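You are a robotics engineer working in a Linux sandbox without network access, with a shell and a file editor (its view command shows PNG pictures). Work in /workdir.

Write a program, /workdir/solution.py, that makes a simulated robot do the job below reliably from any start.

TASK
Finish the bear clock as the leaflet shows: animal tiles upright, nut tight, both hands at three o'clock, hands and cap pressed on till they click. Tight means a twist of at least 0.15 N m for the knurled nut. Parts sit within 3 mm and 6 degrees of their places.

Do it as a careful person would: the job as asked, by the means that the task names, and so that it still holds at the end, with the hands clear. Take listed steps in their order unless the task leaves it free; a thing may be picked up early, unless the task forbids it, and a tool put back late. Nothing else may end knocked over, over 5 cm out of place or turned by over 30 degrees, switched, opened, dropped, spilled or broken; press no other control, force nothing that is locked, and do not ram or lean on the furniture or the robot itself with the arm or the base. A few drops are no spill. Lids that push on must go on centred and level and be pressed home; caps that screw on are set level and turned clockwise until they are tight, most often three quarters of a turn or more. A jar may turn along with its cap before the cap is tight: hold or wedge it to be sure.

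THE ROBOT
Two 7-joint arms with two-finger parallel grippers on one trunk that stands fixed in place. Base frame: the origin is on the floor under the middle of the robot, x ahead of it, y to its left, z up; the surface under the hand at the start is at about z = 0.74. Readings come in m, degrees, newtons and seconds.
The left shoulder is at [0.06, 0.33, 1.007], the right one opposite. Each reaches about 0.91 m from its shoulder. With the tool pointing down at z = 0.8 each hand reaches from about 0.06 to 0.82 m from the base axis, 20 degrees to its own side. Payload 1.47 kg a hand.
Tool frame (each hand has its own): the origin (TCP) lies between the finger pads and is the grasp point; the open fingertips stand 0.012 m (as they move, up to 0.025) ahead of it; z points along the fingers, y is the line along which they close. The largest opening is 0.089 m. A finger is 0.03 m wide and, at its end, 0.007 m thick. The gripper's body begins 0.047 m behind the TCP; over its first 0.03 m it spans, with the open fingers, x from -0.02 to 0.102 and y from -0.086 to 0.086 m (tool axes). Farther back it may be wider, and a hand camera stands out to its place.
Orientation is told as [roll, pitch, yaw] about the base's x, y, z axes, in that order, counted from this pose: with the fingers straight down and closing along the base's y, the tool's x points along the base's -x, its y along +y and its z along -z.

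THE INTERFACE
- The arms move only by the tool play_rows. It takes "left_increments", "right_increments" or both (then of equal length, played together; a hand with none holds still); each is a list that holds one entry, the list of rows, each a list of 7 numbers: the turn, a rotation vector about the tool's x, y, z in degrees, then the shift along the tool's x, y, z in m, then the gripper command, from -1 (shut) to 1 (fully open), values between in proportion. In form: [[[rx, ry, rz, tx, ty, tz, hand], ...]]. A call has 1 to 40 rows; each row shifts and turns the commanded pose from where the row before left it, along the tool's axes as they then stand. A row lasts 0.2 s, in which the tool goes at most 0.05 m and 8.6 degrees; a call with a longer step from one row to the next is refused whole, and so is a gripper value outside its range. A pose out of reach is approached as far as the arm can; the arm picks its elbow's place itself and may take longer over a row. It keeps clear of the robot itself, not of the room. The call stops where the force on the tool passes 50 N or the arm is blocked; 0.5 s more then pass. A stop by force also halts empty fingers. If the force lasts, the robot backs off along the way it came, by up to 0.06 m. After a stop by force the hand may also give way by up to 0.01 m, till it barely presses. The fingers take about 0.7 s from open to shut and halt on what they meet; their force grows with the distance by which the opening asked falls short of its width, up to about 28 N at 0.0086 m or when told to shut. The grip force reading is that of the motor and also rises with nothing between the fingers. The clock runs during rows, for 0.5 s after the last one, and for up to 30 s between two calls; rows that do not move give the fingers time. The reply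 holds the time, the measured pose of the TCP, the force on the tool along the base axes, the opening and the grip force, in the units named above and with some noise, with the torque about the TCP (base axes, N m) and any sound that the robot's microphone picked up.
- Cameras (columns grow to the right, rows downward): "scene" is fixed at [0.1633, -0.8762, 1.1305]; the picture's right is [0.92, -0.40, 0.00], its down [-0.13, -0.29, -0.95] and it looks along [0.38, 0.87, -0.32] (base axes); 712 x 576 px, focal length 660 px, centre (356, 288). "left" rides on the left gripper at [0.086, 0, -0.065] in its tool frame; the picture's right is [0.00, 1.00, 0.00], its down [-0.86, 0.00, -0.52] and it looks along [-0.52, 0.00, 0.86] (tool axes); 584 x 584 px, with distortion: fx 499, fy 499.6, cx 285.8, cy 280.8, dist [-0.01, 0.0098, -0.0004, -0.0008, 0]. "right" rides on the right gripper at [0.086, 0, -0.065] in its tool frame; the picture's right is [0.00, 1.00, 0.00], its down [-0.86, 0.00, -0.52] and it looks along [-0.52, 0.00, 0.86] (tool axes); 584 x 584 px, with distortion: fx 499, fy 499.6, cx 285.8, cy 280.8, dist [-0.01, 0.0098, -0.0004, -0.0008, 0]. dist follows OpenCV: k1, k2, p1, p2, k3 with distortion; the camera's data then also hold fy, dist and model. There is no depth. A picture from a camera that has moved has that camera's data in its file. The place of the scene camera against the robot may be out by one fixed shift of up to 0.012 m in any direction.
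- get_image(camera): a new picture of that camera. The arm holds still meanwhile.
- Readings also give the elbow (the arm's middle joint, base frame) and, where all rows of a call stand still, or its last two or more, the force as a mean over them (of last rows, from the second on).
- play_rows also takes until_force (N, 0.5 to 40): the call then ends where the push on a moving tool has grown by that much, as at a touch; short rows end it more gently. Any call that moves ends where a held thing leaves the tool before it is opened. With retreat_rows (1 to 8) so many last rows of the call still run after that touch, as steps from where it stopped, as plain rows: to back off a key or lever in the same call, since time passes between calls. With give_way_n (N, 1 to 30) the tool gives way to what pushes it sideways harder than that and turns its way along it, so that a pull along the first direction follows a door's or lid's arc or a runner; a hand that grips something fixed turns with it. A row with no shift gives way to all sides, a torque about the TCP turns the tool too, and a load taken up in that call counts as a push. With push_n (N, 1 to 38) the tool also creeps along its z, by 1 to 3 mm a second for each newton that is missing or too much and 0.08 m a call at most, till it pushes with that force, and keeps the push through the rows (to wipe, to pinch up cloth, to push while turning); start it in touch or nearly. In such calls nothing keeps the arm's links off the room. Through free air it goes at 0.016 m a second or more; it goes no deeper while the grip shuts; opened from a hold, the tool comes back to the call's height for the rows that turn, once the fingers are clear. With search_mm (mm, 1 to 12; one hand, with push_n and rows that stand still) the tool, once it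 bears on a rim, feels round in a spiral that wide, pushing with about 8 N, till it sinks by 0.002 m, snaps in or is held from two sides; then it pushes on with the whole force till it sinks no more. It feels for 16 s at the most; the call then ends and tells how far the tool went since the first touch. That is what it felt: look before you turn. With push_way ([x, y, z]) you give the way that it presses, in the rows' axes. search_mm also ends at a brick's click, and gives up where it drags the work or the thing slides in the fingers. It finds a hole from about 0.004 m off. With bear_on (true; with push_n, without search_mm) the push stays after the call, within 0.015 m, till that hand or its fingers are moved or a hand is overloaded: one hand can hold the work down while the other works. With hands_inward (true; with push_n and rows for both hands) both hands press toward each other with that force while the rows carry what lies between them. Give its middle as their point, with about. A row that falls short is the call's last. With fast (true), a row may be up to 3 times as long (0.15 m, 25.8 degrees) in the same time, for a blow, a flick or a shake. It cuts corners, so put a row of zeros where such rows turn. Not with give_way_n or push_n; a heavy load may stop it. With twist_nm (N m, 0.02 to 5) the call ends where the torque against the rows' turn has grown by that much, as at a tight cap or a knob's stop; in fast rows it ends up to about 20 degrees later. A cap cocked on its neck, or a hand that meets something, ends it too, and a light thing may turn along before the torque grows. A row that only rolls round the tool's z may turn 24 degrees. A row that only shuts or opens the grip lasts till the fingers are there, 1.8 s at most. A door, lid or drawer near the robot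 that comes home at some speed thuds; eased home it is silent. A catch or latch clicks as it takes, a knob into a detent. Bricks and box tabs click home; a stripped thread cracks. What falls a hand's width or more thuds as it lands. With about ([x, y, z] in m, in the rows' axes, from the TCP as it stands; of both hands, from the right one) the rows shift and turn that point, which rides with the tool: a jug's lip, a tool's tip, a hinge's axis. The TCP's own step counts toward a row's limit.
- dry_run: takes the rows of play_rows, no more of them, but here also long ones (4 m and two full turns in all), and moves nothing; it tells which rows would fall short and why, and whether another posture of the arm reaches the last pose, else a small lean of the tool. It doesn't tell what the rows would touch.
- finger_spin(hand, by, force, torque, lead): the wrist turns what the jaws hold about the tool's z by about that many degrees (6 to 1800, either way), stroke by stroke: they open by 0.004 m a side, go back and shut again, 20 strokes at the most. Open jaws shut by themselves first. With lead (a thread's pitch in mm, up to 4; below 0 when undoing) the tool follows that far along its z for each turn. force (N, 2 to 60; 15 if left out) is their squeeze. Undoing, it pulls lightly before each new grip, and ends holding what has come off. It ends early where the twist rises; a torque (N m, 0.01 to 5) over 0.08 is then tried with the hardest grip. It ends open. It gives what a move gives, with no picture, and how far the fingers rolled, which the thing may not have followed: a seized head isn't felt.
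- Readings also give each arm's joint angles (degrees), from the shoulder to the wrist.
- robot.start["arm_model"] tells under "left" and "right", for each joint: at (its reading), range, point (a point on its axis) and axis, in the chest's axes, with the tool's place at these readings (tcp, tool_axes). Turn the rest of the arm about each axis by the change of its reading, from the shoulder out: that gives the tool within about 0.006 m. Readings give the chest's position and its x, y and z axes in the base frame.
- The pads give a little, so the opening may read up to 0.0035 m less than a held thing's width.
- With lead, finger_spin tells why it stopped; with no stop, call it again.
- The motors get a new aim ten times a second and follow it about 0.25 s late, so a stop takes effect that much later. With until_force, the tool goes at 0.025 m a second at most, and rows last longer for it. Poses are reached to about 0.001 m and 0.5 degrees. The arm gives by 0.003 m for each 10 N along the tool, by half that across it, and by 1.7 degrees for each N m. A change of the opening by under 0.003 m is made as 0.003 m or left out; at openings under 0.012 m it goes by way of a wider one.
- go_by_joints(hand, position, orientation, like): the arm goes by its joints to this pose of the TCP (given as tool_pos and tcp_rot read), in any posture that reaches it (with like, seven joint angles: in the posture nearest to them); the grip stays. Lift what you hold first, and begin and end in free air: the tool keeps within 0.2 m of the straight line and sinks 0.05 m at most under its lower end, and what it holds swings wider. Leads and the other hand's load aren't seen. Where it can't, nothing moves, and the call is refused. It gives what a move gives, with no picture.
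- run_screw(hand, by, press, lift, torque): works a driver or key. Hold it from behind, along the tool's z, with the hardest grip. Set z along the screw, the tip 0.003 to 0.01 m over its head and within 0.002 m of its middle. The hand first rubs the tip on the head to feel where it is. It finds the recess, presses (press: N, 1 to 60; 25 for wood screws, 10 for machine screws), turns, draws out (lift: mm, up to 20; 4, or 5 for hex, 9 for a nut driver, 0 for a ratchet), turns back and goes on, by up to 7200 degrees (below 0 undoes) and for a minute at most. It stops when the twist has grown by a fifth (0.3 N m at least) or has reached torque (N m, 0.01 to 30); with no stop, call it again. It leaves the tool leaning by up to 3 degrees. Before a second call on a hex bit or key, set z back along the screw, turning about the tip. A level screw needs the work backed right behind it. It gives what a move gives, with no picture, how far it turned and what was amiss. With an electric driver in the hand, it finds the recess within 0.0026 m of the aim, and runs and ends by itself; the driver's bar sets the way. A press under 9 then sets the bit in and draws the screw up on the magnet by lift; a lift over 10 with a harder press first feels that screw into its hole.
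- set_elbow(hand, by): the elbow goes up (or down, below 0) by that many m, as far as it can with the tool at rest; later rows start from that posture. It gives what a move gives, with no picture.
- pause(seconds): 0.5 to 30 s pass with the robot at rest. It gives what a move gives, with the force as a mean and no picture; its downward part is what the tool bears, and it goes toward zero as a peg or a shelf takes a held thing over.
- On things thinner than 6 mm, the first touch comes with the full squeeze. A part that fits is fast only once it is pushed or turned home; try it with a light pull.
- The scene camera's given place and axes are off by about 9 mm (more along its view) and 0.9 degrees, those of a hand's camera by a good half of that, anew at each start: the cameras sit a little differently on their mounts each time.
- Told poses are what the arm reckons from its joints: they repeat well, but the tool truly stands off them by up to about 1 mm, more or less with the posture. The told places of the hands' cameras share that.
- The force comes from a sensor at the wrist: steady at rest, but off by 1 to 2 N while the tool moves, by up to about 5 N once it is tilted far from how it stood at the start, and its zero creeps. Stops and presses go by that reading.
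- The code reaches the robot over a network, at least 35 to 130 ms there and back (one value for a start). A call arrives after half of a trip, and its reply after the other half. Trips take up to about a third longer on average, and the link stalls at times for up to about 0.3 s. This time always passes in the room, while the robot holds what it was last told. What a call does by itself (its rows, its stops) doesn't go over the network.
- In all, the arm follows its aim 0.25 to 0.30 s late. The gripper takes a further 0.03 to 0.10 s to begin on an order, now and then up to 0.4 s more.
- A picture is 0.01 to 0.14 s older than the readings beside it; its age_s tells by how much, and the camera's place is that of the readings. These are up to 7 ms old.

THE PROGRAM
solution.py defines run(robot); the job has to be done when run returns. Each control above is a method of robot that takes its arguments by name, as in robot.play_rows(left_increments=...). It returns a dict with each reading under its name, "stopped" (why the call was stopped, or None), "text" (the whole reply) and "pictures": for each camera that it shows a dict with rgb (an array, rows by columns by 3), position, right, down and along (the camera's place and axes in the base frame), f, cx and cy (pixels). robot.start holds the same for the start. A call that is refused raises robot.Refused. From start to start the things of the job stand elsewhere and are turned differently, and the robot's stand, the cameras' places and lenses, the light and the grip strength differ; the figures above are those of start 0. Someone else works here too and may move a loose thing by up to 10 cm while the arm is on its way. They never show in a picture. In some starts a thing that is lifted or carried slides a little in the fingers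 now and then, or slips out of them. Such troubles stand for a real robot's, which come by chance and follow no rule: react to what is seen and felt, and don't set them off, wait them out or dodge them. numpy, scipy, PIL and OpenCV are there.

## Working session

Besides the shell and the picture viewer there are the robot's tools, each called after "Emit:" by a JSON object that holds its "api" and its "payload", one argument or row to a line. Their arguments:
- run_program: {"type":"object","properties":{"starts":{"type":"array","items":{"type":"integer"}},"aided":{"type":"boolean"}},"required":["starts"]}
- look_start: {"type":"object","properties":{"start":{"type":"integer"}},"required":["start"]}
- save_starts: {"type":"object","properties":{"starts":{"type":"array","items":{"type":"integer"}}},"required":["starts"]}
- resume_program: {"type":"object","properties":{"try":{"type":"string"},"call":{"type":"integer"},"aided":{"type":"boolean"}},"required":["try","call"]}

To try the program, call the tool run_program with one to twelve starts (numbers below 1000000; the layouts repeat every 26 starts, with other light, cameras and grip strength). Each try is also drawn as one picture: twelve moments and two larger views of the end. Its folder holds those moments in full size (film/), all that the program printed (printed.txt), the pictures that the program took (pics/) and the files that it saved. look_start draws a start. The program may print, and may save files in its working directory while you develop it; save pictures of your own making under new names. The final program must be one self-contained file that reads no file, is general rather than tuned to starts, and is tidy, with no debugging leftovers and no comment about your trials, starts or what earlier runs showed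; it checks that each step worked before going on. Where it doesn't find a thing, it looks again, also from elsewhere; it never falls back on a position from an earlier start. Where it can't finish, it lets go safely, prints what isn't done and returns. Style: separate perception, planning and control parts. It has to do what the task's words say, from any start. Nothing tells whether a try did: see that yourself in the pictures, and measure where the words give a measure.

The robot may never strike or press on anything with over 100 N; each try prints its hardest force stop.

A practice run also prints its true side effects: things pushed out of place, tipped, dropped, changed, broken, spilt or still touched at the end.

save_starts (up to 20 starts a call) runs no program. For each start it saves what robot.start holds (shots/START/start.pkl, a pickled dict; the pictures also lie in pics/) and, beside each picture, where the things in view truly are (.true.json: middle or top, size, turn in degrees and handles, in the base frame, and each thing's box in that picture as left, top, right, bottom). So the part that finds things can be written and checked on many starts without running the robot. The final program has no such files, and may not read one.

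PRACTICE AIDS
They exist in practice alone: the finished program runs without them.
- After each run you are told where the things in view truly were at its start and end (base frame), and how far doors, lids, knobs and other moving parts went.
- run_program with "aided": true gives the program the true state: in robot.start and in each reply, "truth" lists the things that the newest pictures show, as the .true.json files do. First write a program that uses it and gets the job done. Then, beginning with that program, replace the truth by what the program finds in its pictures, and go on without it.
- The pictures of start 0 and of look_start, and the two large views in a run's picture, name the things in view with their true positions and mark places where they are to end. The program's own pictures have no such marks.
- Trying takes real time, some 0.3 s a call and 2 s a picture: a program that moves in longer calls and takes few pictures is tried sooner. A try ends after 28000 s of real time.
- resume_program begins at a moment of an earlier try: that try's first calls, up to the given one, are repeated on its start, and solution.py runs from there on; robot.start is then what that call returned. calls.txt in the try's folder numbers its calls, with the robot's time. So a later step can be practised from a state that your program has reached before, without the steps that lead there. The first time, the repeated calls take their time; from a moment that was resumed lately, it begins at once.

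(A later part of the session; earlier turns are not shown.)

```bash
cd /workdir && cat dev/src/40_control.py dev/src/50_task.py
```

```text
# ======================================================================================
# Control: one arm
# ======================================================================================

FINGERS_DOWN = np.diag([-1.0, 1.0, -1.0])        # the tool's axes when roll, pitch and yaw read zero
MOST_ROWS = 40
ARM_GIVE = 0.0007                                # m that the aim runs ahead of the tool for each newton of push


class Link:
    """The robot and its latest readings."""

    def __init__(self, robot):
        self.robot = robot
        self.readings = robot.start
        self.clicked = False                     # whether a click has been heard since this was last cleared

    def call(self, control, **arguments):
        try:
            self.readings = getattr(self.robot, control)(**arguments)
        except self.robot.Refused as refusal:
            raise Trouble(f"{control} was refused: {refusal}") from refusal
        self.clicked |= any(sound in str(self.readings.get("heard")) for sound in ("snap", "click"))
        return self.readings

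    def picture(self, camera):
        return self.robot.get_image(camera=camera)["pictures"][camera]


class Arm:
    """One arm with its gripper and camera. `aim` is the pose that its rows have commanded so far."""

    def __init__(self, link, name):
        self.link, self.name = link, name
        start = link.robot.start
        side = 1 if name == "left" else -1
        chest = frame(start["chest position"], np.transpose(start["chest axes"]))
        self.chain = Kinematics(start["arm_model"][name], chest)
        self.rest, self.keep_out = rest_pose(side), rest_space(-side)
        self.mount = np.eye(4)
        self.aim = self.pose
        self.jaw = self.opening
        self.load = None                         # a sighting, in the tool's frame, of what the fingers hold

    def reading(self, name):
        return np.array(self.link.readings[f"{self.name}_{name}"], float)

    @property
    def pose(self):
        return frame(self.reading("tool_pos"), turn("xyz", self.reading("tcp_rot")) @ FINGERS_DOWN)

    @property
    def opening(self):
        return float(self.reading("width"))

    def look(self):
        return View(self.link.picture(self.name), self.mount, self.pose, self.opening)

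    def play(self, poses, **options):
        """Run through the poses, one per row. Tells why the rows ended early, or None."""
        grip = float(np.clip(2 * self.jaw / FULL_OPENING - 1, -1, 1))
        for first in range(0, len(poses), MOST_ROWS):
            path = [self.aim, *poses[first:first + MOST_ROWS]]
            steps = [inverse(a) @ b for a, b in zip(path, path[1:])]
            rows = [[*np.round(Rotation.from_matrix(step[:3, :3]).as_rotvec(degrees=True), 5).tolist(),
                     *np.round(step[:3, 3], 7).tolist(), grip] for step in steps]
            stopped = self.link.call("play_rows", **{f"{self.name}_increments": [rows]}, **options)["stopped"]
            self.aim = self.pose if stopped else path[-1]
            if stopped and "left the tool" in stopped and self.load:
                raise Trouble("it slipped out of the fingers")
            if stopped:
                return stopped
        return None

    def follow(self, poses):
        """Run through poses in free air."""
        goal = poses[-1]
        stopped = self.play(poses)
        if stopped and "left the tool" in stopped:                       # empty fingers have lifted off something
            stopped = self.play([*paced(self.aim, goal), goal])
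        if stopped:
            raise Trouble(f"the {self.name} arm stopped on its way: {stopped}")
        astray = np.linalg.norm(self.pose[:3, 3] - goal[:3, 3]) > 0.002 or angle_between(self.pose, goal) > 1.2
        self.aim = between(goal, self.pose, 1.0 if astray else 0.2)

    def glide(self, goal):
        """Move a short, straight way through free air, and come to rest."""
        self.follow([*paced(self.aim, goal), goal])

    def rise(self, height):
        self.glide(shifted(self.aim, z=height))

    def lower(self, goal, force, stride=0.002):
        """Go to the goal until something pushes back. Tells how far above the goal the tool has stayed."""
        if self.play(paced(self.aim, goal, stride, 2.0), until_force=force):
            self.aim = shifted(goal, z=self.pose[2, 3] - goal[2, 3])
        return self.pose[2, 3] - goal[2, 3]

    def push(self, force, **search):
        """Push straight down, and then take the push off again."""
        if not self.play([self.aim] * 5, push_n=force, push_way=(-self.aim[2, :3]).tolist(), **search):
            slack = shifted(self.aim, z=self.pose[2, 3] - self.aim[2, 3])
            self.aim = shifted(slack, z=-ARM_GIVE * force)
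            self.play([slack])

    def spin(self, degrees, twist, pitch):
        """Screw on what the fingers hold; they end open. Tells whether it has taken the twist."""
        reply = self.link.call("finger_spin", hand=self.name, by=degrees, force=15, torque=twist, lead=pitch)
        self.aim, self.jaw = self.pose, self.opening
        return "torque" in str(reply["stopped"])

    def set_jaw(self, opening):
        if abs(opening - self.jaw) > MM:
            self.jaw = opening
            self.play([self.aim])

    def raise_elbow(self):
        """Rows may leave the elbow swung aside. From there a way by the joints would make the tool dip."""
        if abs(self.reading("joint angles")[2]) > 20:
            self.link.call("set_elbow", hand=self.name, by=0.3)

    def swing(self, posture):
        """Go by the joints to a posture."""
        pose = self.chain.forward(np.array([posture]))[0][0]
        angles = Rotation.from_matrix(pose[:3, :3] @ FINGERS_DOWN).as_euler("xyz", degrees=True)
        stopped = self.link.call("go_by_joints", hand=self.name, position=pose[:3, 3].tolist(),
                                 orientation=angles.tolist(), like=np.asarray(posture).tolist())["stopped"]
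        self.aim = self.pose if stopped else pose
        if stopped:
            raise Trouble(f"the {self.name} arm stopped on its way: {stopped}")

    def go_to_rest(self):
        """From any posture: bring the elbow upright, away from the walls, and then draw the hand back."""
        roll = np.clip(self.reading("joint angles")[6], -150, 150)
        for posture in self.chain.inverse(np.array([self.pose, self.rest]))[0]:
            self.swing([*posture[:6], roll])


# ======================================================================================
# Control: the job
# ======================================================================================

TIGHT_TWIST = 0.25                               # N m; the task asks for 0.15
THREAD_PITCH = 1.25                              # mm
ATTEMPTS = 10                                    # grasps for one step
ROUNDS = 3                                       # times through the steps that are left
PRESS_FORCES = (18, 26, 32, 38)

# How far above its seat a part may come to rest before it is screwed or pressed home.
SLACK = {"tile": 0.0025, "rosette": 0.003, "nut": 0.008, "hand": 0.004, "cap": 0.003}


class Job:
    def __init__(self, robot):
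        self.link = Link(robot)
        self.arms = [Arm(self.link, name) for name in ("left", "right")]
        self.scene = Scene(flat_pose(0.64, 0, TABLE_Z + CLOCK_HEIGHT, 0))
        self.at_work = None                      # the arm that is away from its place of rest
        self.last_seen = {}                      # where to look first for each kind of part
        self.awry = []                           # steps whose part has clicked on but is not seen to sit well

    # ---- Getting about ----------------------------------------------------------------

    def travel(self, arm, goal, load=()):
        if self.at_work not in (None, arm):
            self.travel(self.at_work, self.at_work.rest)
        self.at_work = arm
        obstacles = [*self.scene.obstacles(), arm.keep_out]
        route = plan_route(arm.chain, arm.aim, goal, max(arm.opening, arm.jaw), obstacles, load)
        if route is None:
            raise Trouble(f"there is no clear way for the {arm.name} arm")
        arm.raise_elbow()
        for posture in route:
            arm.swing(posture)

    def view_of(self, arm, target, distance, heading=0, tilt=28):
        """A picture of the target, or None where the arm cannot get to a place to look from."""
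        pose = plan_viewpoint(arm.chain, [*self.scene.obstacles(), arm.keep_out], target, distance, heading, tilt)
        if pose is None:
            return None
        try:
            arm.set_jaw(FULL_OPENING)
            self.travel(arm, pose)
        except Trouble as trouble:
            print(f"A view is left out: {trouble}")
            return None
        return arm.look()

    # ---- Finding things ---------------------------------------------------------------

    def calibrate_camera(self, arm):
        """Find the clock and how this arm's camera sits, from views all round. Returns these views."""
        views, shots = [], []
        for distance, heading, tilt in 2 * ((0.42, 0, 28), (0.30, 115, 5), (0.28, 0, 10), (0.30, -115, 5),
                                            (0.36, -50, 20), (0.36, 50, 20), (0.45, 0, 10)):
            view = self.view_of(arm, self.scene.clock[:3, 3], distance, heading, tilt)
            rough = spot_clock(view) if view else None
            clock = None if rough is None else fit_clock(view, rough, [], rough=True)
            if clock is None:
                continue
            views.append(view)
            shots.append((view.told, inverse(view.pose) @ clock))
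            self.scene.clock = flat_pose(*clock[:2, 3], TABLE_Z + CLOCK_HEIGHT, yaw_of(clock))
            if len(shots) >= 4:
                mount, clock, error = calibrate(shots)
                if error < 0.0025:                                       # the arm's own errors stay below this
                    arm.mount, self.scene.clock, self.scene.middle = mount, clock, clock[:2, 3]
                    for view in views:
                        view.pose = view.told @ mount
                    return views
                del shots[0]
        raise Trouble(f"the {arm.name} camera did not find the clock")

    def survey(self, arm):
        """Views over the arm's side of the table."""
        mirror = (1, np.sign(arm.rest[1, 3]))
        spots = self.scene.middle + np.multiply([(-0.17, 0.16), (0.06, 0.20), (0.14, 0.32), (-0.10, 0.38)], mirror)
        views = [self.view_of(arm, at_height(spot, TABLE_Z), 0.36) for spot in spots]
        return [view for view in views if view]

    def prepare(self):
        of_clock, of_table = [], []
        for arm in self.arms:
            arm.go_to_rest()
        for arm in self.arms[::-1]:
            of_clock += self.calibrate_camera(arm)
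            of_table += self.survey(arm)
        self.scene.leaflet = find_leaflet(of_clock + of_table, self.scene.clock)
        for view in of_table:
            self.scene.note_parts(view)

    def review_clock(self):
        """Look at the whole clock, which may have been moved."""
        for distance, heading in ((0.30, 0), (0.42, 0), (0.36, 60), (0.36, -60)):
            view = self.view_of(self.at_work, self.scene.clock[:3, 3], distance, heading, 15)
            if view and any(self.scene.note_clock(view, guess) is not None for guess in (None, spot_clock(view))):
                return view
        raise Trouble("the clock cannot be found")

    def search(self, kind):
        """Look for a missing part: first where one was last, then on the clock and over the whole table."""
        scene = self.scene
        last = self.last_seen.get(kind, scene.middle - (0.2, 0))
        near = [(spot, 0.24, heading) for spot in (last, scene.clock[:2, 3]) for heading in (0, 80, -80)]
        sweep = scene.middle + list(product((-0.27, -0.05, 0.2), (-0.42, -0.21, 0, 0.21, 0.45)))
        far = [(spot, 0.34, 0) for spot in sorted(sweep, key=lambda spot: np.linalg.norm(spot - last))]
        for spot, distance, heading in [*near[:3], *far[:4], *near[3:], *far[4:]]:
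            if scene.has_found(kind):
                return
            arm = self.at_work if abs(spot[1]) < 0.15 else self.arms[int(spot[1] < 0)]
            view = self.view_of(arm, at_height(spot, scene.surface_at(spot)), distance, heading, 15)
            if view:
                scene.note_parts(view)
                self.inspect(arm, scene.suspect(view, kind, spot))

    def inspect(self, arm, suspect):
        """Tell how a suspected part lies, from close views on three sides."""
        if suspect:
            views = [self.view_of(arm, middle_of(suspect), 0.2, heading, 15) for heading in (-70, 0, 70)]
            self.scene.note_stray([view for view in views if view], suspect)

    # ---- Handling a part --------------------------------------------------------------

    def pick(self, plan):
        """Close the fingers on a loose part, after a last look at it from above."""
        arm, kind, scene = plan.arm, plan.part.kind, self.scene
        self.last_seen[kind] = plan.part.pose[:2, 3]
        closed, opening = pad_gaps(kind, plan.grasp)
        arm.set_jaw(opening)
        self.travel(arm, shifted(plan.part.pose @ plan.grasp, z=HOVER))
        pose = scene.claim(arm.look(), plan.part)
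        grasp = pose @ plan.grasp
        scene.tried.append(grasp)
        arm.glide(shifted(grasp, z=0.018))
        if arm.lower(grasp, 5, stride=0.005) > 0.002:
            raise Trouble("the fingers did not get down to it")
        arm.set_jaw(0)
        if not closed - 0.0035 < arm.opening < opening - JAW_PLAY + 0.002:
            raise Trouble(f"the fingers closed to {arm.opening / MM:.0f} mm")
        scene.tried.pop()
        arm.load = Sighting(kind, centred_between_pads(kind, inverse(arm.pose) @ pose, arm.opening), 1.0)

    def carry(self, arm, goal):
        """Bring the held part to a pose."""
        kind, held, _ = arm.load
        goal, load = goal @ inverse(held), load_points(kind, held)
        way = plan_carry(arm.chain, arm.aim, goal, arm.opening, [*self.scene.obstacles(), arm.keep_out], load)
        if way:
            arm.follow(way)
        else:
            arm.rise(0.06)
            self.travel(arm, goal, load)

    def check_load(self, arm):
        """A picture, from which the part's place in the fingers is brought up to date."""
        view = arm.look()
        part = fit_held(view, arm.load.kind, arm.load.pose)
        if part.quality < 0.4:
            raise Trouble("it is not seen in the fingers")
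        arm.load = part
        return view

    def let_go(self, arm):
        arm.load = None
        arm.set_jaw(min(arm.opening + JAW_PLAY, FULL_OPENING))
        arm.rise(HOVER)

    def put_down(self, arm, target):
        """Lay the held part on the table."""
        kind = arm.load.kind
        self.last_seen[kind] = target[:2, 3]
        self.carry(arm, shifted(target, z=0.02))
        if lean_of(target) < 10:                                         # a fallen part's outline can be read two ways
            with suppress(Trouble):
                self.check_load(arm)
        arm.lower(shifted(target, z=-0.002) @ inverse(arm.load.pose), 3)
        self.let_go(arm)

    def free_hand(self):
        """After a trouble: lay down what is still held, and take the open fingers clear."""
        arm = self.at_work
        if arm.load and arm.opening > 0.005:
            part = arm.pose @ arm.load.pose
            spot = free_spot(self.scene, arm.load.kind, (self.scene.clock[0, 3] - 0.2, part[1, 3]))
            target = frame(spot, part[:3, :3]) if has_fallen_over(part) else flat_pose(*spot, yaw_of(part))
            with suppress(Trouble):
                return self.put_down(arm, resting(arm.load.kind, target, TABLE_Z))
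        if arm.load:
            self.last_seen[arm.load.kind] = arm.pose[:2, 3]
        self.let_go(arm)

    # ---- Putting a part in its place --------------------------------------------------

    def sink(self, arm, kind, goal):
        """Lower the held part, feeling its way where it bears on a step of the spindle. Tells whether it is down."""
        arm.lower(shifted(goal, z=-0.001), 4)
        for _ in range(0 if kind.shape == "tile" else 3):
            if arm.pose[2, 3] - goal[2, 3] > SLACK[kind.shape]:
                arm.push(6, search_mm=2)
        return arm.pose[2, 3] - goal[2, 3] <= SLACK[kind.shape]

    def insert(self, arm, seat):
        """Bring the held part into its seat, which is given in the clock's frame."""
        kind, grasped, _ = arm.load
        if self.scene.is_threaded(kind, arm.pose @ grasped):
            goal = self.scene.clock @ seat @ inverse(grasped)
            arm.glide(shifted(goal, z=arm.pose[2, 3] - goal[2, 3]))
            self.sink(arm, kind, goal)
            return
        entry = (0 if kind.shape == "tile" else SPINDLE_HEIGHT) - seat[2, 3]
        hover = entry + (0.014 if kind.shape == "tile" else 0.009)
        self.carry(arm, shifted(self.scene.clock @ seat, z=hover))
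        for offset in ((0, 0), (0, 0), *circle(0.001, 6)):
            view = self.check_load(arm)
            held = arm.load.pose
            slide = inverse(grasped) @ held
            if np.linalg.norm(slide[:3, 3]) > 0.0025 or lean_of(slide) > 6 or kind.blade and abs(yaw_of(slide)) > 15:
                raise Trouble("it has slid in the fingers")
            if self.scene.note_clock(view, blockers=part_boxes(kind, view.tool @ held)) is None:
                raise Trouble("the clock is not where it was")
            goal = shifted(self.scene.clock @ seat @ inverse(held), *offset)
            arm.glide(shifted(goal, z=entry + 0.003))
            if self.sink(arm, kind, goal):
                return
            arm.rise(goal[2, 3] + hover - arm.aim[2, 3])
        raise Trouble("it does not go into its place")

    def tighten(self, arm, height):
        """Screw the nut down. Between bouts the tool goes back to `height`, where the fingertips are on the knurl."""
        for _ in range(6):
            tight = arm.spin(1800, TIGHT_TWIST, THREAD_PITCH)
            if arm.opening < NUT.width:
                raise Trouble("the fingers have come off it")
            if tight:
                return
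            if abs(arm.pose[2, 3] - height) > MM:
                arm.glide(shifted(arm.aim, z=height - arm.pose[2, 3]))
        raise Trouble("it does not get tight")

    def confirm(self, arm, kind, seat, degrees=5):
        """Make sure that a part sits in its seat, looking from elsewhere if the first picture leaves a doubt."""
        self.last_seen[kind] = (self.scene.clock @ seat)[:2, 3]
        if self.scene.is_seated(arm.look(), kind, seat, degrees):
            return
        for heading in (0, 70):
            view = self.view_of(arm, (self.scene.clock @ seat)[:3, 3], 0.2, heading, 15)
            if view and self.scene.is_seated(view, kind, seat, degrees):
                return
        raise Trouble("it does not sit in its place")

    def press_home(self, arm, kind, seat, tool):
        """Press a hand or the cap on with the fingertips. `tool` is the pose in which the fingers set it on."""
        top = shifted(tool, z=kind.height - GRIP_HEIGHT[kind.shape])
        if gap_between(arm.aim, top) > 0.005:
            self.travel(arm, shifted(top, z=0.03))
        arm.set_jaw(2 * kind.hole + 0.004 if kind.hole else 0.0)         # the spindle stays free between the fingertips
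        arm.glide(shifted(top, z=0.014))
        arm.lower(shifted(top, z=-0.004), 3)
        if kind.blade and self.scene.has_turned(arm.look(), kind, seat):
            raise Trouble("it has turned on the spindle")
        for force in PRESS_FORCES:
            arm.push(force)
            if self.link.clicked:
                break
        arm.set_jaw(kind.width + JAW_PLAY)
        arm.glide(shifted(top, z=0.03))
        if not self.link.clicked:
            raise Trouble("it does not click")

    def seat(self, arm, kind, target):
        """Put the held part in its place and make it fast."""
        seat = inverse(self.scene.clock) @ target
        self.insert(arm, seat)
        tool, home, arm.load = arm.pose, target @ inverse(arm.load.pose), None
        self.last_seen[kind] = target[:2, 3]
        if kind is NUT:
            self.tighten(arm, home[2, 3] + 0.003)
        if kind is CAP:
            arm.push(PRESS_FORCES[0])
        self.let_go(arm)
        if kind.clicks and not self.link.clicked:
            self.confirm(arm, kind, seat, degrees=2.5)                   # once it has clicked it cannot be turned
            self.press_home(arm, kind, seat, tool)
        self.confirm(arm, kind, seat)

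    # ---- The leaflet's steps ----------------------------------------------------------

    def carry_out(self, step):
        """Do one step; after a trouble, find the part again and go on from where it lies."""
        self.link.clicked = False
        for _ in range(ATTEMPTS):
            try:
                self.search(step.kind)
                plan, seats = plan_step(self.arms, self.scene, step)
                if plan is None:
                    return
                self.pick(plan)
                if seats:
                    self.seat(plan.arm, step.kind, plan.target)
                    self.scene.done.append(step)
                    return
                self.put_down(plan.arm, plan.target)
            except Trouble as trouble:
                print(f"{step.kind.name}: {trouble}")
                with suppress(Trouble):
                    self.free_hand()
                self.review_clock()
                if step.kind.clicks and self.link.clicked:               # it is fast and must not be forced
                    self.scene.done.append(step)
                    self.awry.append(step)
                    return
        self.search(step.kind)                                           # later steps must keep clear of it

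    def check_tiles(self):
        """A last look at the whole clock. A tile that has left its pocket counts as not done."""
        view = self.review_clock()
        for step in [step for step in self.scene.done if step.kind.shape == "tile"]:
            try:
                if not self.scene.shows_face(view, step):
                    self.confirm(self.at_work, step.kind, step.seat)
            except Trouble as trouble:
                print(f"{step.kind.name}: {trouble}")
                self.scene.done = [other for other in self.scene.done if other is not step]

    def run(self):
        self.prepare()
        for _ in range(ROUNDS):
            for step in self.left_undone():
                spindle_waits = any(earlier.kind.shape != "tile" for earlier in self.left_undone(before=step))
                if step.kind.shape == "tile" or not spindle_waits:
                    self.carry_out(step)
            self.check_tiles()
            if not self.left_undone():
                break
        self.travel(self.at_work, self.at_work.rest)

    def left_undone(self, before=None):
        steps = takewhile(lambda step: step is not before, LEAFLET_STEPS)
        return [step for step in steps if not any(step is other for other in self.scene.done)]


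def run(robot):
    job = Job(robot)
    try:
        job.run()
    except Trouble as trouble:
        print("Stopped:", trouble)
        if job.at_work:
            with suppress(Trouble):
                job.free_hand()
    undone = job.awry + job.left_undone()
    print("Not done: " + ", ".join(step.kind.name for step in undone) if undone else "The clock is finished.")
```

```bash
cd /workdir && sed -n 330,735p dev/src/20_perception.py
```

```text
    labels, patterns = face_patterns()
    scores = normalised(windows.reshape(-1, *windows.shape[2:])) @ patterns.T
    spot, label = np.unravel_index(scores.argmax(), scores.shape)
    x, y = (np.array(divmod(spot, 2 * reach + 1)) - reach) * FACE_CELL
    kind, yaw = labels[label]
    return Sighting(kind, place @ flat_pose(x, y, 0, yaw), float(scores.max()))


def search_outline(view, mask, kind, place, reach, lie=None):
    """The pose near a place at which a part's outline best encloses its colour in `mask`.

    The part stands on its foot, unless `lie` gives another pose on the place. A white tile's colour tells
    little, so the edges along its outline count as well.
    """
    period, lie = (max(kind.symmetry, 1), frame((-0.4 * kind.blade, 0, 0))) if lie is None else (180, lie)
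    best = Sighting(kind, place, -1.0)
    shifts = at_height(grid(*[np.arange(-reach, reach + 1e-6, 0.0012)] * 2).reshape(-1, 2), 0)
    moved = view.project(apply(place, shifts)) - view.project(place[:3, 3])
    band = 0.0016 * view.pixels_per_metre(place[:3, 3])
    for yaw in np.arange(0, period, 4):
        pose = place @ flat_pose(0, 0, 0, yaw) @ lie
        outline, _ = part_contours(kind, apply(inverse(pose), view.eye))
        pixels, normals = view.trace(outline, pose)
        pixels = pixels + moved[:, None]
        scores = (sample(mask, pixels - band * normals) - sample(mask, pixels + band * normals)).mean(1)
        if kind.colour == WHITE:
            inner, outer = (log_colour(sample(view.rgb, pixels + side * band * normals)) for side in (-0.6, 0.6))
            scores = scores / 2 + np.minimum(np.linalg.norm(inner - outer, axis=-1) / 0.2, 1).mean(1)
        if scores.max() > best.quality:
            best = Sighting(kind, shifted(pose, *(place[:3, :3] @ shifts[scores.argmax()])), float(scores.max()))
    return best


def fit_part(view, kind, guess, spread, reach=0.0015, axes=None):
    """A part's exact pose near a guess, with the share of its edges that were found.

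    The spread is told in the base frame's axes, unless others are given.
    """
    shown = replace(kind, marks=()) if kind.marks and has_fallen_over(guess) else kind

    def match(pose, pixels):
        return match_edges(view, joined(*part_contours(shown, apply(inverse(pose), view.eye))), pose, pixels)

    axes = frame((0, 0, kind.height / 2), guess[:3, :3].T) if axes is None else axes
    first = max(2.5, reach * view.pixels_per_metre(guess[:3, 3]))
    return Sighting(kind, *align(view, guess, match, spread, np.geomspace(first, 1.5, 4), axes))


def share_in_sight(view, part):
    outline, _ = part_contours(part.kind, apply(inverse(part.pose), view.eye))
    return view.sees(apply(part.pose, outline.points)).mean()


def best_fit(view, kind, guesses, spread, **options):
    """Of the fits from several guesses, the one that most edges speak for."""
    fits = [fit_part(view, kind, guess, spread, **options) for guess in guesses]
    return max(fits, key=lambda fit: (fit.quality - 0.55) * (0.3 + share_in_sight(view, fit)))


def fit_in_seat(view, kind, seat):
    turns = {"hand": range(-90, 91, 6), "nut": (-10, 0, 10)}.get(kind.shape, (0,))
    return best_fit(view, kind, [seat @ flat_pose(0, 0, 0, yaw) for yaw in turns], (2, 2, 2, 1, 1, 8))


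RESTING = (3, 3, 0.2, 0.1, 0.1, 8)               # spread of a part that lies on a known surface
TIPPED = (3, 3, 0.5, 2, 2, 8)                    # of one that has fallen over there
ASLANT = (4, 4, 4, 8, 8, 8)                      # of one that may lie anyhow
NEARBY = ((0, 0), *circle(0.0025, 6))            # shifts that allow for the two arms' seeing things a little apart


def peaks_of(image, size, least):
    smooth = cv2.GaussianBlur(cv2.blur(image, (size, size)), None, 2)
    spots = np.argwhere((smooth >= cv2.dilate(smooth, np.ones((size, size)))) & (smooth > least))
    kept = []
    for spot in spots:
        if all(np.linalg.norm(spot - other) > size for other in kept):
            kept.append(spot)
    return [tuple(spot) for spot in kept]


def find_parts(view, xs, ys, free):
    """All parts that lie on the table within the ranges xs, ys. `free` tells which points show bare table."""
    cell = 0.0015
    points = at_height(grid(np.arange(*xs, cell), np.arange(*ys, cell)), TABLE_Z + 0.009)
    seen = view.sees(points) & free(points)
    if seen.sum() < 400:
        return []
    logs = log_colour(cv2.GaussianBlur(view.rgb, None, 0.7))
    top = sample(logs, view.project(points))
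    table = np.median(top[seen], 0)
    top = np.where(seen[..., None], top, table)
    light = cv2.medianBlur(np.clip(40 * top.mean(-1), 0, 255).astype(np.uint8), 41) / 40
    tint = chroma(top - table)
    striking = np.maximum(np.clip((np.linalg.norm(tint, axis=-1) - 0.15) / 0.1, 0, 1),
                          np.clip((top.mean(-1) - light - 0.12) / 0.15, 0, 1)).astype(np.float32)
    found = []

    def accept(hint):
        fit = fit_part(view, hint.kind, hint.pose, RESTING)
        if fit.quality > 0.5 and share_in_sight(view, fit) > 0.85 and not is_misread(view, fit):
            found.append(fit._replace(quality=max(fit.quality, hint.quality)) if hint.kind.marks else fit)

    def unclaimed(point):
        return not any(hidden_by(part_boxes(s.kind, s.pose), view.eye, point[None])[0] for s in found)

    for spot in peaks_of(striking, 15, 0.45):
        face = read_face(view, frame(toward_eye(view, points[spot], TABLE_Z + 0.011) * (1, 1, 0) + (0, 0, TABLE_Z)))
        if face.quality > 0.6 and unclaimed(points[spot]):
            accept(face)
    for kind in FITTINGS:
        mask = likeness(chroma(logs - table), kind)
        size = int((0.6 * kind.blade or kind.width) / cell) | 1
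        for spot in peaks_of(likeness(tint, kind), size, 0.1 if kind.blade else 0.4):
            if unclaimed(points[spot]):
                middle = toward_eye(view, points[spot], TABLE_Z + (0.003 if kind.blade else kind.height / 2))
                place = frame((*middle[:2], TABLE_Z))
                outline = search_outline(view, mask, kind, place, 0.004 + 0.25 * kind.blade)
                if outline.quality > 0.55:
                    accept(outline)
    return found


# ---- Parts that have been dropped -----------------------------------------------------

DIAL_OVER_TABLE = np.array([0.67, 0.61, 0.48], np.float32)       # the difference of their log colours


def colour_mask(view, kind, clock, bare):
    """From 0 to 1, how much each pixel has a kind's colour. `bare` are points at which the table shows."""
    logs = log_colour(cv2.GaussianBlur(view.rgb, None, 0.7))
    rim = np.round(view.project(apply(clock, at_height(circle(DIAL_RADIUS, 90), 0)))).astype(np.int32)
    on_dial = cv2.fillPoly(np.zeros(logs.shape[:2], np.uint8), [rim], 1) > 0
    dial = np.median(logs[on_dial] if on_dial.any() else logs.reshape(-1, 3), 0)
    table = np.median(sample(logs, view.project(bare)), 0) if len(bare) > 30 else dial - DIAL_OVER_TABLE
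    if kind.colour != WHITE:
        return likeness(chroma(logs - table), kind, least=0.45)
    logs -= np.where(on_dial[..., None], dial, table)
    tint, light = cv2.GaussianBlur(chroma(logs), None, 1.5), logs.mean(-1)
    paler = np.maximum(likeness(tint, kind, least=0.15), (light - 0.1) / 0.2)
    greyer = np.maximum((tint[..., 1] - 0.02) / 0.025, (-light - 0.3) / 0.2)     # a bluer top and darker sides
    return np.where(on_dial, greyer, paler).clip(0, 1) * (np.linalg.norm(tint, axis=-1) < 0.25)


def likely_places(view, mask, kind, places):
    """The few places at which the mask has a patch about as large as the part."""
    def share(*radii):
        return sample(mask, view.project(places[:, None] + at_height(circle(radii * 8, 16), kind.height / 2))).mean(1)

    inner, outer = share(0.002, 0.006), share(kind.radius + 0.008, kind.radius + 0.012)
    return [frame(places[best]) for best in np.argsort(outer - inner)[:8] if inner[best] - outer[best] > 0.15]


def ways_to_lie(view, kind, mask, places, likely):
    """For each way in which a part may lie: its spread, and the poses that are worth a try.

    Faces are looked for at all the places, outlines at the likely ones.
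    """
    def clearest(hints, count):
        return sorted((hint for hint in hints if hint.kind is kind), key=lambda hint: -hint.quality)[:count]

    def aslant(hints, *rises):
        return [swung(hint, toward_eye(view, middle_of(hint), middle_of(hint)[2] + rise), (*lean, 0))
                for hint, rise, lean in product(hints, rises, ((0, 0), *circle(np.radians(20), 6)))]

    if kind.shape == "tile":
        hints = clearest([read_face(view, frame(place)) for place in places], 2)
    else:
        hints = clearest([search_outline(view, mask, kind, place, 0.006 + 0.25 * kind.blade) for place in likely], 2)
    yield RESTING, [hint.pose for hint in hints]
    yield ASLANT, aslant(hints, -0.005, 0, 0.006, 0.013, 0.022, 0.033, 0.044)
    if kind.blade:                                                       # upturned, it rests on its hub and its tip
        hints = [hint._replace(pose=hint.pose @ frame(rotation=turn("y", 6)) @ upturned(kind)) for hint in hints]
        yield TIPPED, [swung(hint, middle_of(hint), (0, 0, yaw)) for hint in hints for yaw in np.radians((-4, 0, 4))]
        yield ASLANT, aslant(hints, -0.005, 0, 0.006, 0.013, 0.022)
    for pitch in (90, -90, 180) if kind.shape in ("tile", "nut", "cap") else ():
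        lie = resting(kind, frame(rotation=turn("y", pitch)) @ flat_pose(0, 0, -kind.height / 2, kind.flats[0]), 0)
        hints = clearest([search_outline(view, mask, kind, place, 0.009, lie) for place in likely], 1)
        yield TIPPED, [swung(hint, middle_of(hint) + slide * hint.pose[:3, 2], (0, 0, yaw))
                       for hint, slide, yaw in product(hints, MM * np.arange(-4, 5, 2), np.radians((-12, 0, 12)))]
        if kind.shape == "tile":                                         # it may have sunk into a pocket, or lean
            yield ASLANT, aslant(hints, -0.005, 0)


def is_misread(view, part):
    """Whether the top of a part belies its pose: a face is seen on an upright tile, and a bore on an upturned cap."""
    if part.kind is CAP:
        top = middle_of(part) + (0, 0, CAP.height / 2)
        middle, rim = (view.colours_at(top + at_height(circle(radius, 12), 0)).mean(1) for radius in (0.001, 0.0045))
        return lean_of(part.pose) < 135 and middle.min() < 0.6 * np.median(rim)
    place = frame((*middle_of(part)[:2], apply(part.pose, cloud_of(part.kind))[:, 2].min()))
    return has_fallen_over(part.pose) and read_face(view, place).quality > SURE


def swung(part, middle, rotation):
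    """A part's pose, turned by a rotation vector about its middle and with that middle put elsewhere."""
    return nudge((*middle, *rotation)) @ shifted(part.pose, *-middle_of(part))


def agreed(views, part, spread):
    """A sighting fitted to several views in turn, with the quality that they give it together."""
    for view in views * 2:
        part = fit_part(view, part.kind, part.pose, spread)
    quality = np.mean([fit_part(view, part.kind, part.pose, (0.3, 0.3, 0.3, 1, 1, 1)).quality for view in views])
    return part._replace(quality=quality - (0.06 if spread is ASLANT else 0))


# ---- A part in the fingers ------------------------------------------------------------

def fit_held(view, kind, held):
    """Where a part is in the fingers, given where it was. Between the pads it can only slide, pitch and spin."""
    across = unit(inverse(held)[:3, 1] * (1, 1, 0))
    axes = frame((0, 0, kind.height / 2), np.array([np.cross(across, (0, 0, 1)), across, (0, 0, 1)]).T)
    spin = {"nut": 4, "hand": 2}.get(kind.shape, 1)
    best = fit_part(view, kind, view.tool @ held, (1.0, 0.6, 0.5, 0.3, 1.5, spin), axes=axes)
    if best.quality < SURE:
        starts = [view.tool @ shifted(held, x=slide, z=slide) @ axes @ frame(rotation=turn("y", pitch)) @ inverse(axes)
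                  for slide in np.arange(-0.0075, 0.008, 0.0015) for pitch in (-16, 0, 16)]
        slid = best_fit(view, kind, starts, (4, 0.6, 4, 0.3, 8, spin), axes=axes)
        slid = fit_part(view, kind, slid.pose, (2, 0.6, 2, 0.3, 3, spin), axes=axes)
        best = slid if slid.quality > best.quality + 0.25 else best
    return best._replace(pose=inverse(view.tool) @ best.pose)


# ---- What is known of the table -------------------------------------------------------

@dataclass
class Scene:
    clock: np.ndarray
    middle: np.ndarray = None                    # where the clock stood at first; the room is told from there
    leaflet: np.ndarray = None
    loose: list = field(default_factory=list)    # sightings of the parts that lie about
    done: list = field(default_factory=list)     # steps whose part is in its place
    tried: list = field(default_factory=list)    # tool poses of grasps that have failed

    def walls(self):
        x, y = self.clock[:2, 3] if self.middle is None else self.middle
        return [Box(frame(), (x + ROOM_AHEAD, -2, 0), (2, 2, 2)), Box(frame(), (-2, y + ROOM_LEFT, 0), (2, 2, 2)),
                Box(frame(), (-2, -2, 0), (2, y - ROOM_RIGHT, TABLE_Z + 0.08))]

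    def leaflet_box(self):
        """The leaflet or, until it is found, all the space in which it may stand."""
        half = LEAFLET_HALF_WIDTH if self.leaflet is not None else 0.31
        foot = self.leaflet if self.leaflet is not None else frame((*self.clock[:2, 3] + (0.14, 0), TABLE_Z))
        sheet = foot @ frame(rotation=turn("y", np.degrees(np.arctan(LEAFLET_SLOPE))))
        return Box(sheet, (-0.003, -half, 0), (0.2, half, LEAFLET_HEIGHT * np.hypot(1, LEAFLET_SLOPE)))

    def clock_body(self):
        ears = [cylinder(self.clock @ frame((*ear, 0)), EAR_RADIUS, -CLOCK_HEIGHT, 0) for ear in EARS]
        return [cylinder(self.clock, CLOCK_RADIUS, -CLOCK_HEIGHT, 0), *ears]

    def on_clock(self, margin=0.0015):
        parts = [box for step in self.done for box in part_boxes(step.kind, self.clock @ step.seat, margin)]
        return [cylinder(self.clock, 0.003 + margin, 0, SPINDLE_HEIGHT), *parts]

    def obstacles(self, apart_from=None):
        """All that an arm could run into; the table comes first."""
        parts = [box for part in self.loose if part is not apart_from for box in part_boxes(part.kind, part.pose, 0)]
        return [Box(frame(), (-2, -2, 0), (2, 2, TABLE_Z)), *self.walls(), self.leaflet_box(),
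                *self.clock_body(), *self.on_clock(0), *parts]

    def surface_at(self, xy):
        """The height of the clock's top where it stands, and the table's elsewhere."""
        return np.where(distance_to(self.clock_body(), at_height(xy, TABLE_Z + 0.01)) < 0, self.clock[2, 3], TABLE_Z)

    def lacking(self, kind):
        """How many parts of a kind are neither in their places nor known to lie about."""
        needed = sum(step.kind is kind for step in LEAFLET_STEPS)
        return needed - sum(known.kind is kind for known in self.done + self.loose)

    def has_found(self, kind):
        """Whether all parts of a kind are accounted for beyond doubt."""
        return self.lacking(kind) <= 0 and not any(part.kind is kind and is_doubtful(part) for part in self.loose)

    def is_threaded(self, kind, pose):
        """Whether a part at this pose has the spindle in its hole."""
        below_tip = pose[2, 3] < self.clock[2, 3] + SPINDLE_HEIGHT
        return kind.shape != "tile" and below_tip and gap_between(pose, self.clock) < 0.004

    def shows_table(self, view, points):
        leaflet = [] if self.leaflet is None else [self.leaflet_box()]
        solid = [*self.walls(), *leaflet, *self.clock_body()]
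        return ((distance_to(solid, points) > 0.003) & ~hidden_by(leaflet, view.eye, points)
                & (distance_to(solid, toward_eye(view, points, self.clock[2, 3])) > 0.002))

    def note_clock(self, view, guess=None, blockers=()):
        """Bring the clock's pose up to date from a picture. Returns its pose as this picture has it, or None."""
        guess, blockers = self.clock if guess is None else guess, [*self.on_clock(), *blockers]

        def level(pose):
            return flat_pose(*pose[:2, 3], self.clock[2, 3], yaw_of(pose))

        def starts():
            yield from (shifted(guess, *offset) for offset in (*NEARBY, *circle(0.005, 12)))
            rough = fit_clock(view, guess, blockers, rough=True)
            if rough is not None:
                yield level(rough)

        for start in starts():
            clock = fit_clock(view, start, blockers)
            if clock is not None:
                self.clock = level(clock)
                return clock
        return None

    def note_parts(self, view):
        """Bring the list of the parts on the table up to date from a picture. Strays stay as they are listed."""
        x, y = self.middle
        strays = [part for part in self.loose if not lies_on_table(part.pose)]
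        found = find_parts(view, (x - ROOM_BEHIND, x + ROOM_AHEAD), (y - ROOM_RIGHT, y + ROOM_LEFT),
                           lambda points: self.shows_table(view, points))
        found = strays + [new for new in found if not any(overlap(new, stray) for stray in strays)]
        for old in self.loose:
            if any(overlap(old, new) for new in found):
                continue
            around = apply(old.pose, at_height(circle(old.kind.radius + 0.004, 12), 0.005))
            in_sight = view.sees(around).all() and self.shows_table(view, around).all()
            if in_sight and view.pixels_per_metre(around[0]) > 1200:
                old = fit_part(view, old.kind, old.pose, RESTING)
                if old.quality < 0.5:
                    continue
            found.append(old)
        self.loose = found
        self.loose = [part for part in found if not (is_doubtful(part) and self.lacking(part.kind) < 0)]

    def stray_fits(self, view, kind, near, reach):
        """The best fit, with its spread, for each way in which a part may lie within reach of a spot."""
        spots = (near + grid(*[np.arange(-0.14, 0.141, 0.01)] * 2)).reshape(-1, 2)
        places = at_height(spots, self.surface_at(spots))
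        places = places[view.sees(places + (0, 0, 0.01), border=25) & (spots[:, 0] > self.middle[0] - ROOM_BEHIND)]
        bare = places[self.shows_table(view, places)]
        known = [(step.kind, self.clock @ step.seat) for step in self.done]
        known += [part[:2] for part in self.loose if part.quality > SURE]
        alike = [box for other, pose in known if other.colour == kind.colour or pose[2, 3] < TABLE_Z + 0.01
                 for box in part_boxes(other, pose)]
        solid = [box for other, pose in known if "tile" in (kind.shape, other.shape)
                 for box in part_boxes(other, pose, 0)]
        free = distance_to([*self.walls(), self.leaflet_box(), *alike], places + (0, 0, 0.005)) > 0.006
        places = places[free & (np.abs(places[:, :2] - near).max(1) < reach)]
        if not len(places):
            return []
        mask = colour_mask(view, kind, self.clock, bare)
        level = distance_to(solid if kind.shape == "tile" else [], places + (0, 0, 0.005)) > 0.003
        fits = [(best_fit(view, kind, guesses, spread, reach=0.002), spread) for spread, guesses
                in ways_to_lie(view, kind, mask, places, likely_places(view, mask, kind, places[level])) if guesses]
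        return [(fit, spread) for fit, spread in fits if not is_misread(view, fit)
                and distance_to(alike, middle_of(fit)[None])[0] > 0.002 and distance_to(solid, core_of(fit)).min() > 0]

    def suspect(self, view, kind, near):
        """A sighting of a missing part that calls for a closer look, or None."""
        if kind.shape in ("nut", "hand", "cap"):                         # one view cannot tell whether these stand
            seen = [part for part in self.loose if part.kind is kind and not is_doubtful(part)]
            if seen:
                self.loose = [part for part in self.loose if part.kind is not kind]
                return max(seen, key=lambda part: part.quality)
        fits = self.stray_fits(view, kind, near, 0.15) if self.lacking(kind) > 0 else []
        return max((fit for fit, _ in fits if fit.quality > 0.45), key=lambda fit: fit.quality, default=None)

    def note_stray(self, views, suspect):
        """List a suspected part, lying in the way that fits all the views best."""
        fits = [agreed(views, *fit) for view in views
                for fit in self.stray_fits(view, suspect.kind, middle_of(suspect)[:2], 0.015 + suspect.kind.blade)]
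        fits = [fit for fit in fits if fit.quality > 0.5 and not any(is_misread(view, fit) for view in views)]
        if fits:
            best = max(fits, key=lambda fit: fit.quality)
            self.loose = [part for part in self.loose if part.quality > SURE or not overlap(part, best)] + [best]

    def claim(self, view, part):
        """Strike a part off the loose ones, and tell its exact pose from a close picture."""
        flat = lies_on_table(part.pose)
        self.loose = [other for other in self.loose if other is not part]
        if flat:
            self.note_parts(view)
        seen = [other for other in self.loose if other.kind is part.kind and gap_between(other.pose, part.pose) < 0.005]
        fit = seen[0] if seen else best_fit(view, part.kind, [shifted(part.pose, *shift) for shift in NEARBY], RESTING)
        pose = nearest_twin(part.kind, fit.pose, part.pose)
        if fit.quality < 0.5 or angle_between(pose, part.pose) > 10 or flat and is_misread(view, fit):
            raise Trouble("it no longer lies as it did")
        self.loose = [other for other in self.loose if not any(other is same for same in seen)]
        return flat_pose(*pose[:2, 3], TABLE_Z, yaw_of(pose)) if flat else pose

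    def is_seated(self, view, kind, seat, degrees):
        """Whether a picture shows a part in its seat, which is given in the clock's frame."""
        clock = self.note_clock(view, blockers=part_boxes(kind, self.clock @ seat))
        if clock is None:
            return False
        seat = clock @ seat
        part = fit_in_seat(view, kind, seat)
        off = inverse(seat) @ part.pose
        turned = 0 if kind in (NUT, CAP) else abs(yaw_of(off))
        sure = part.quality > (0.65 if kind.blade else 0.5) and share_in_sight(view, part) > 0.75
        return sure and np.linalg.norm(off[:3, 3]) < 0.0025 and turned < degrees and lean_of(off) < 5

    def has_turned(self, view, kind, seat):
        """Whether a picture shows a hand's blade pointing off its way. The fingertips may hide the hub."""
        seat = self.clock @ seat
        part = fit_in_seat(view, kind, seat)
        return part.quality > 0.6 and share_in_sight(view, part) > 0.6 and abs(yaw_of(inverse(seat) @ part.pose)) > 4

    def shows_face(self, view, step):
        """Whether a picture of the whole clock shows a step's tile upright in its pocket."""
        seat = self.clock @ step.seat
        face = read_face(view, seat)
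        turned = abs(wrap(yaw_of(face.pose) - yaw_of(seat), step.kind.symmetry))
        return face.kind is step.kind and face.quality > 0.6 and gap_between(face.pose, seat) < 0.004 and turned < 15
```

```bash
cd /workdir && sed -n 230,330p dev/src/20_perception.py; cat dev/t27.py; cat dev/t43.py; cat dev/x9.py; cat dev/x9r.py; cat dev/xlog.py; cat dev/t55.py
```

```text
        total += np.clip((np.roll(paper, -band, 0) - np.roll(paper, band, 0) - 0.08) / 0.2, 0, 1) * seen
        count += seen
    edge = np.where(count > 0, total / np.maximum(count, 1) - 0.4, 0).astype(np.float32)
    lines = np.array(list(product(np.arange(0.12, 0.28, cell), np.arange(-15, 15.1, 0.5))))
    rows = (lines[:, :1] - np.tan(np.radians(lines[:, 1:])) * aside - ahead[0]) / cell
    along = sample(edge, np.stack(np.broadcast_arrays(np.arange(len(aside)), rows), -1))
    scores = cv2.blur(along, (int(2 * LEAFLET_HALF_WIDTH / cell), 1), borderType=cv2.BORDER_CONSTANT)
    line, middle = np.unravel_index(scores.argmax(), scores.shape)
    if scores.max() < 0.15:
        return None
    return clock @ flat_pose(ahead[0] + cell * (rows[line, middle] - 1), aside[middle], -CLOCK_HEIGHT, lines[line, 1])


# ---- The parts ------------------------------------------------------------------------

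TABLE_TINT = np.array([-0.04, 0.08], np.float32)
FACE_CELL = 0.00075
FACE_GRID = grid(*[np.arange(-18, 19) * FACE_CELL] * 2)
FACE_MASK = np.linalg.norm(FACE_GRID, axis=-1) < 0.0132


def middle_of(part):
    return apply(part.pose, (0, 0, part.kind.height / 2))


def core_of(part):
    """Points well inside a part's body."""
    return 0.4 * middle_of(part) + 0.6 * apply(part.pose, cloud_of(part.kind))


def overlap(one, other):
    return np.linalg.norm(middle_of(one) - middle_of(other)) < 0.013


def lies_on_table(pose):
    return abs(pose[2, 3] - TABLE_Z) < 0.002 and lean_of(pose) < 4


def is_doubtful(part):
    return part.quality < 0.6 and not lies_on_table(part.pose)


def resting(kind, pose, level):
    """The pose, raised or lowered until the part touches a level."""
    return shifted(pose, z=level - apply(pose, cloud_of(kind))[:, 2].min())


def has_fallen_over(pose):
    return lean_of(pose) > 45


def nearest_twin(kind, pose, reference):
    """The same resting pose of a symmetric part, told with the turn nearest to the reference's."""
    off = yaw_of(inverse(reference) @ pose)
    return pose @ flat_pose(0, 0, 0, (wrap(off, kind.symmetry) if kind.symmetry else 0) - off)


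def toward_eye(view, point, z):
    """The point at height z on the line of sight through a point."""
    return point + (view.eye - point) * (z - point[..., 2:]) / (view.eye[2] - point[..., 2:])


def likeness(tint, kind, least=0.2):
    """From 0 to 1, how well tints (taken against the table's) agree with a kind's colour."""
    own = chroma(log_colour(kind.colour)) - TABLE_TINT
    along = tint @ own / (own @ own)
    aside = np.abs(tint @ (own[::-1] * (1, -1))) / (own @ own)
    return np.clip((along - least - 1.5 * aside) / 0.25, 0, 1).astype(np.float32)


def normalised(patches):
    """Face patches as unit vectors, without their mean colour and the slope of the light."""
    basis = np.linalg.qr(at_height(FACE_GRID[FACE_MASK], 1.0))[0].astype(np.float32)
    patches = patches - (patches @ basis) @ basis.T
    return unit(patches.reshape(len(patches), -1))


@lru_cache(None)
def face_patterns():
    """Every tile's face at every tenth degree: the labels (kind, yaw) and the normalised patches."""
    labels, patches = [], []
    for kind in TILES:
        canvas = np.full((300, 300, 3), kind.colour, np.float32)
        for mark in kind.marks:
            cv2.fillPoly(canvas, [np.round(mark_outline(mark) * 1e4 + 150).astype(np.int32)], mark[-1])
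        canvas = cv2.GaussianBlur(canvas, None, 7)
        for yaw in range(0, int(kind.symmetry), 10):
            labels.append((kind, yaw))
            patches.append(log_colour(sample(canvas, FACE_GRID[FACE_MASK] @ turn("z", yaw)[:2, :2] * 1e4 + 150)).T)
    return labels, normalised(np.array(patches))


def read_face(view, place, reach=8):
    """The tile whose face best matches the picture near a place (the pose of a foot)."""
    size = FACE_GRID.shape[0]
    xy = grid(*[np.arange(-(size // 2) - reach, size // 2 + reach + 1) * FACE_CELL] * 2)
    blur = max(0.3, 0.5 * FACE_CELL * view.pixels_per_metre(place[:3, 3]))
    pixels = view.project(apply(place, at_height(xy, MARK_HEIGHT)))
    logs = log_colour(sample(cv2.GaussianBlur(view.rgb, None, blur), pixels))
    windows = np.lib.stride_tricks.sliding_window_view(logs, (size, size), axis=(0, 1))[..., FACE_MASK]
    labels, patterns = face_patterns()
from common import *
S=load('30'); SC=pickle.load(open('out/scenes.pkl','rb'))
class A: pass
def setup(s):
    d=SC[s]; arms=[]
    for h in('left','right'):
        a=A(); a.name=h; a.chain=S.Kinematics(d['model'][h],S.frame(d['chest'][0],np.array(d['chest'][1]).T)); a.keep_out=S.rest_space(-1 if h=='left' else 1); a.rest=S.rest_pose(1 if h=='left' else -1); arms.append(a)
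    L=d['leaflet'] if s not in(14,17) else d['clock']@S.flat_pose(.185,.07,-.03,0)
    return arms,S.Scene(d['clock'],d['clock'][:2,3],L,[S.Sighting(getattr(S,n),p,1) for n,p in d['parts']])
def routes(plan,sc,z=.02):
    kind=plan.part.kind; ld=S.load_points(kind,S.inverse(plan.grasp)); ob=[*sc.obstacles(plan.part),plan.arm.keep_out]; ch=plan.arm.chain
    a,b=plan.part.pose@plan.grasp,S.shifted(plan.target@plan.grasp,z=z)
    t=''
    if S.plan_route(ch,plan.arm.rest,S.shifted(a,z=S.HOVER),.04,ob) is None: t+='NOAPPROACH '
    if S.plan_carry(ch,a,b,kind.width,ob,ld) is None:
        t+='joints ' if S.plan_route(ch,S.shifted(a,z=.06),b,kind.width,ob,ld) else 'NOCARRY '
    if S.plan_route(ch,S.shifted(b,z=S.HOVER-z),plan.arm.rest,.089,ob) is None: t+='NOBACK '
    return t
if __name__=='__main__':
  rng=np.random.default_rng(int(sys.argv[1])); from collections import Counter; cnt=Counter()
  for n in range(int(sys.argv[2])):
    s=rng.integers(26); arms,sc=setup(s)
    k=rng.integers(len(sc.loose)); part=sc.loose[k]
    if part.kind.shape in('hand','rosette'): continue
    order=[st.kind for st in S.LEAFLET_STEPS]
    sc.loose=[p for p in sc.loose if order.index(p.kind)>=order.index(part.kind) and p is not part]
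    pitch=rng.choice([90,90,180])
    for _ in range(50):
        xy=part.pose[:2,3]+(sc.clock[:2,3]-part.pose[:2,3])*rng.uniform(0,.8)+rng.normal(0,.015,2)
        pose=S.resting(part.kind,S.flat_pose(*xy,0,rng.uniform(0,360))@S.frame(rotation=S.turn('y',pitch)@S.turn('z',part.kind.flats[0])),float(sc.surface_at(xy)))
        if S.distance_to(sc.obstacles()[1:],S.apply(pose,S.cloud_of(part.kind))+(0,0,.001)).min()>0: break
    part=part._replace(pose=pose); sc.loose.append(part)
    t=time.time(); plan=S.plan_righting(arms,sc,part)
    r='NOPLAN' if plan is None else routes(plan,sc) or 'ok'
    cnt[r,int(pitch)]+=1
    if r not in('ok','joints '): print(s,part.kind.name,pitch,xy-sc.middle,round(np.degrees(np.arctan2(pose[1,2],pose[0,2]))),r,plan and (plan.arm.name,plan.target[:2,3],round(plan.cost,1)),'room %.3f'%S.distance_to(sc.obstacles(part)[1:],pose[None,:3,3])[0],f'{time.time()-t:.1f}s',flush=True)
  print(cnt)
from t42 import *
from collections import Counter
if sys.argv[1]=='0':
  for run,arms,sc,part in cases():
    t=time.time(); p=S.plan_clearing(arms,sc,part); print(run,p and (p.arm.name,round(p.cost,1),(p.part.pose@p.grasp)[:3,2],p.target[:3,3]),f'{time.time()-t:.1f}s')
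rng=np.random.default_rng(int(sys.argv[1])); cnt=Counter()
for n in range(int(sys.argv[2])):
    s=rng.integers(26); arms,sc=setup(s); k=rng.integers(2,14); st=S.LEAFLET_STEPS[k]
    for e in S.LEAFLET_STEPS[:k]:
        c=[p for p in sc.loose if p.kind is e.kind]
        if c: sc.loose=[p for p in sc.loose if p is not c[0]]
        sc.done.append(e)
    sc.loose=[p for p in sc.loose if p.kind is not st.kind]; kind=st.kind
    where=rng.choice(['dial','ring','table']); pitch=rng.choice([90,90,180])
    for _ in range(500):
        a=rng.uniform(0,7); r={'dial':rng.uniform(.03,.08),'ring':rng.uniform(.08,.125),'table':rng.uniform(.155,.3)}[where]
        xy=sc.clock[:2,3]+r*np.array((np.cos(a),np.sin(a)))
        lie=S.frame(rotation=S.turn('y',pitch))@S.flat_pose(0,0,-.007,0)
        pose=S.resting(kind,S.flat_pose(*xy,0,rng.uniform(0,360))@lie,float(sc.surface_at(xy)))
        if S.distance_to(sc.obstacles(),S.apply(S.shifted(pose,z=.001),S.cloud_of(kind))).min()>0.0005: break
    part=S.Sighting(kind,pose,1); sc.loose.append(part)
    r='right' if S.plan_righting(arms,sc,part) else 'clear' if S.plan_clearing(arms,sc,part) else 'NONE'
    cnt[where,int(pitch),r]+=1
print(sorted((f'{a} {b} {c}',n) for (a,b,c),n in cnt.items()))
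# experiment: the whole job, with parts let go at random points of the carry
_DROP = [False]; _RNG = []; _COUNT = {}
_PROB = {"rosette": 0.4, "nut": 0.5, "tile": 0.2, "hand": 0.55, "cap": 0.75}
_ins = Job.insert
def _insert(self, arm, seat):
    if not _RNG: _RNG.append(np.random.default_rng(int(self.scene.clock[0, 3] * 1e8)))
    key = (arm.load.kind.name, len(self.scene.done))
    _DROP[0] = _COUNT.get(key, 0) < 2 and _RNG[0].random() < _PROB[arm.load.kind.shape]
    _COUNT[key] = _COUNT.get(key, 0) + _DROP[0]
    try: _ins(self, arm, seat)
    finally: _DROP[0] = False
Job.insert = _insert
_fol = Arm.follow
def _follow(self, poses):
    if _DROP[0] and self.load and len(poses) > 10:
        _DROP[0] = False
        i = _RNG[0].integers(3, len(poses) - 3); load, self.load = self.load, None
        self.play(poses[:i]); self.jaw = self.opening + 0.008; self.play(poses[i:i + 2])
        _log("DROPPED", load.kind.name, "rel", ((self.pose @ load.pose)[:3, 3] - _JOB[0].scene.clock[:3, 3]) * 1e3)
        self.rise(0.012); self.set_jaw(0); self.load = load
        raise Trouble("DROP")
    _fol(self, poses)
Arm.follow = _follow
_pr = []
_run0 = run
def run(robot):
    global print
    p = print
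    def print(*a):
        if "DROP" in str(a[0]): _pr.append(str(a[0]).split(":")[0][:6]); _log("PRINT", *a)
        else: p(*a)
    _run0(robot); p("drops", len(_pr))
_prep = Job.prepare
def _pp(self):
    self.scene.done = list(LEAFLET_STEPS[:-1]); _prep(self)
Job.prepare = _pp
_ns2 = Scene.note_stray
def _n2(self, views, s):
    before = list(self.loose)
    _ns2(self, views, s)
    for r in self.loose[-1:]:
        if r.kind is s.kind and not any(r is b for b in before): _log("STRAY", r.kind.name, middle_of(r) * 1e3, "rel", (middle_of(r) - self.clock[:3, 3]) * 1e3, round(lean_of(r.pose)), round(r.quality, 2))
Scene.note_stray = _n2
_pc = plan_clearing
def plan_clearing(*a):
    r = _pc(*a); _log("  clearing", bool(r), r and round(r.grasp[2, 1], 1)); return r
from t27 import *
out={}
for s in range(int(sys.argv[1]),26,2):
    arms,sc=setup(s); row=[]
    for st in S.LEAFLET_STEPS:
        p,seats=S.plan_step(arms,sc,st)
        if p: row.append((st.kind.name,p.arm.name,round(float(p.cost),2),seats)); sc.loose=[o for o in sc.loose if o is not p.part]
        else: row.append((st.kind.name,None))
        sc.done.append(st)
    out[s]=row
pickle.dump(out,open(f'out/plans_{sys.argv[2]}{sys.argv[1]}.pkl','wb'))
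```

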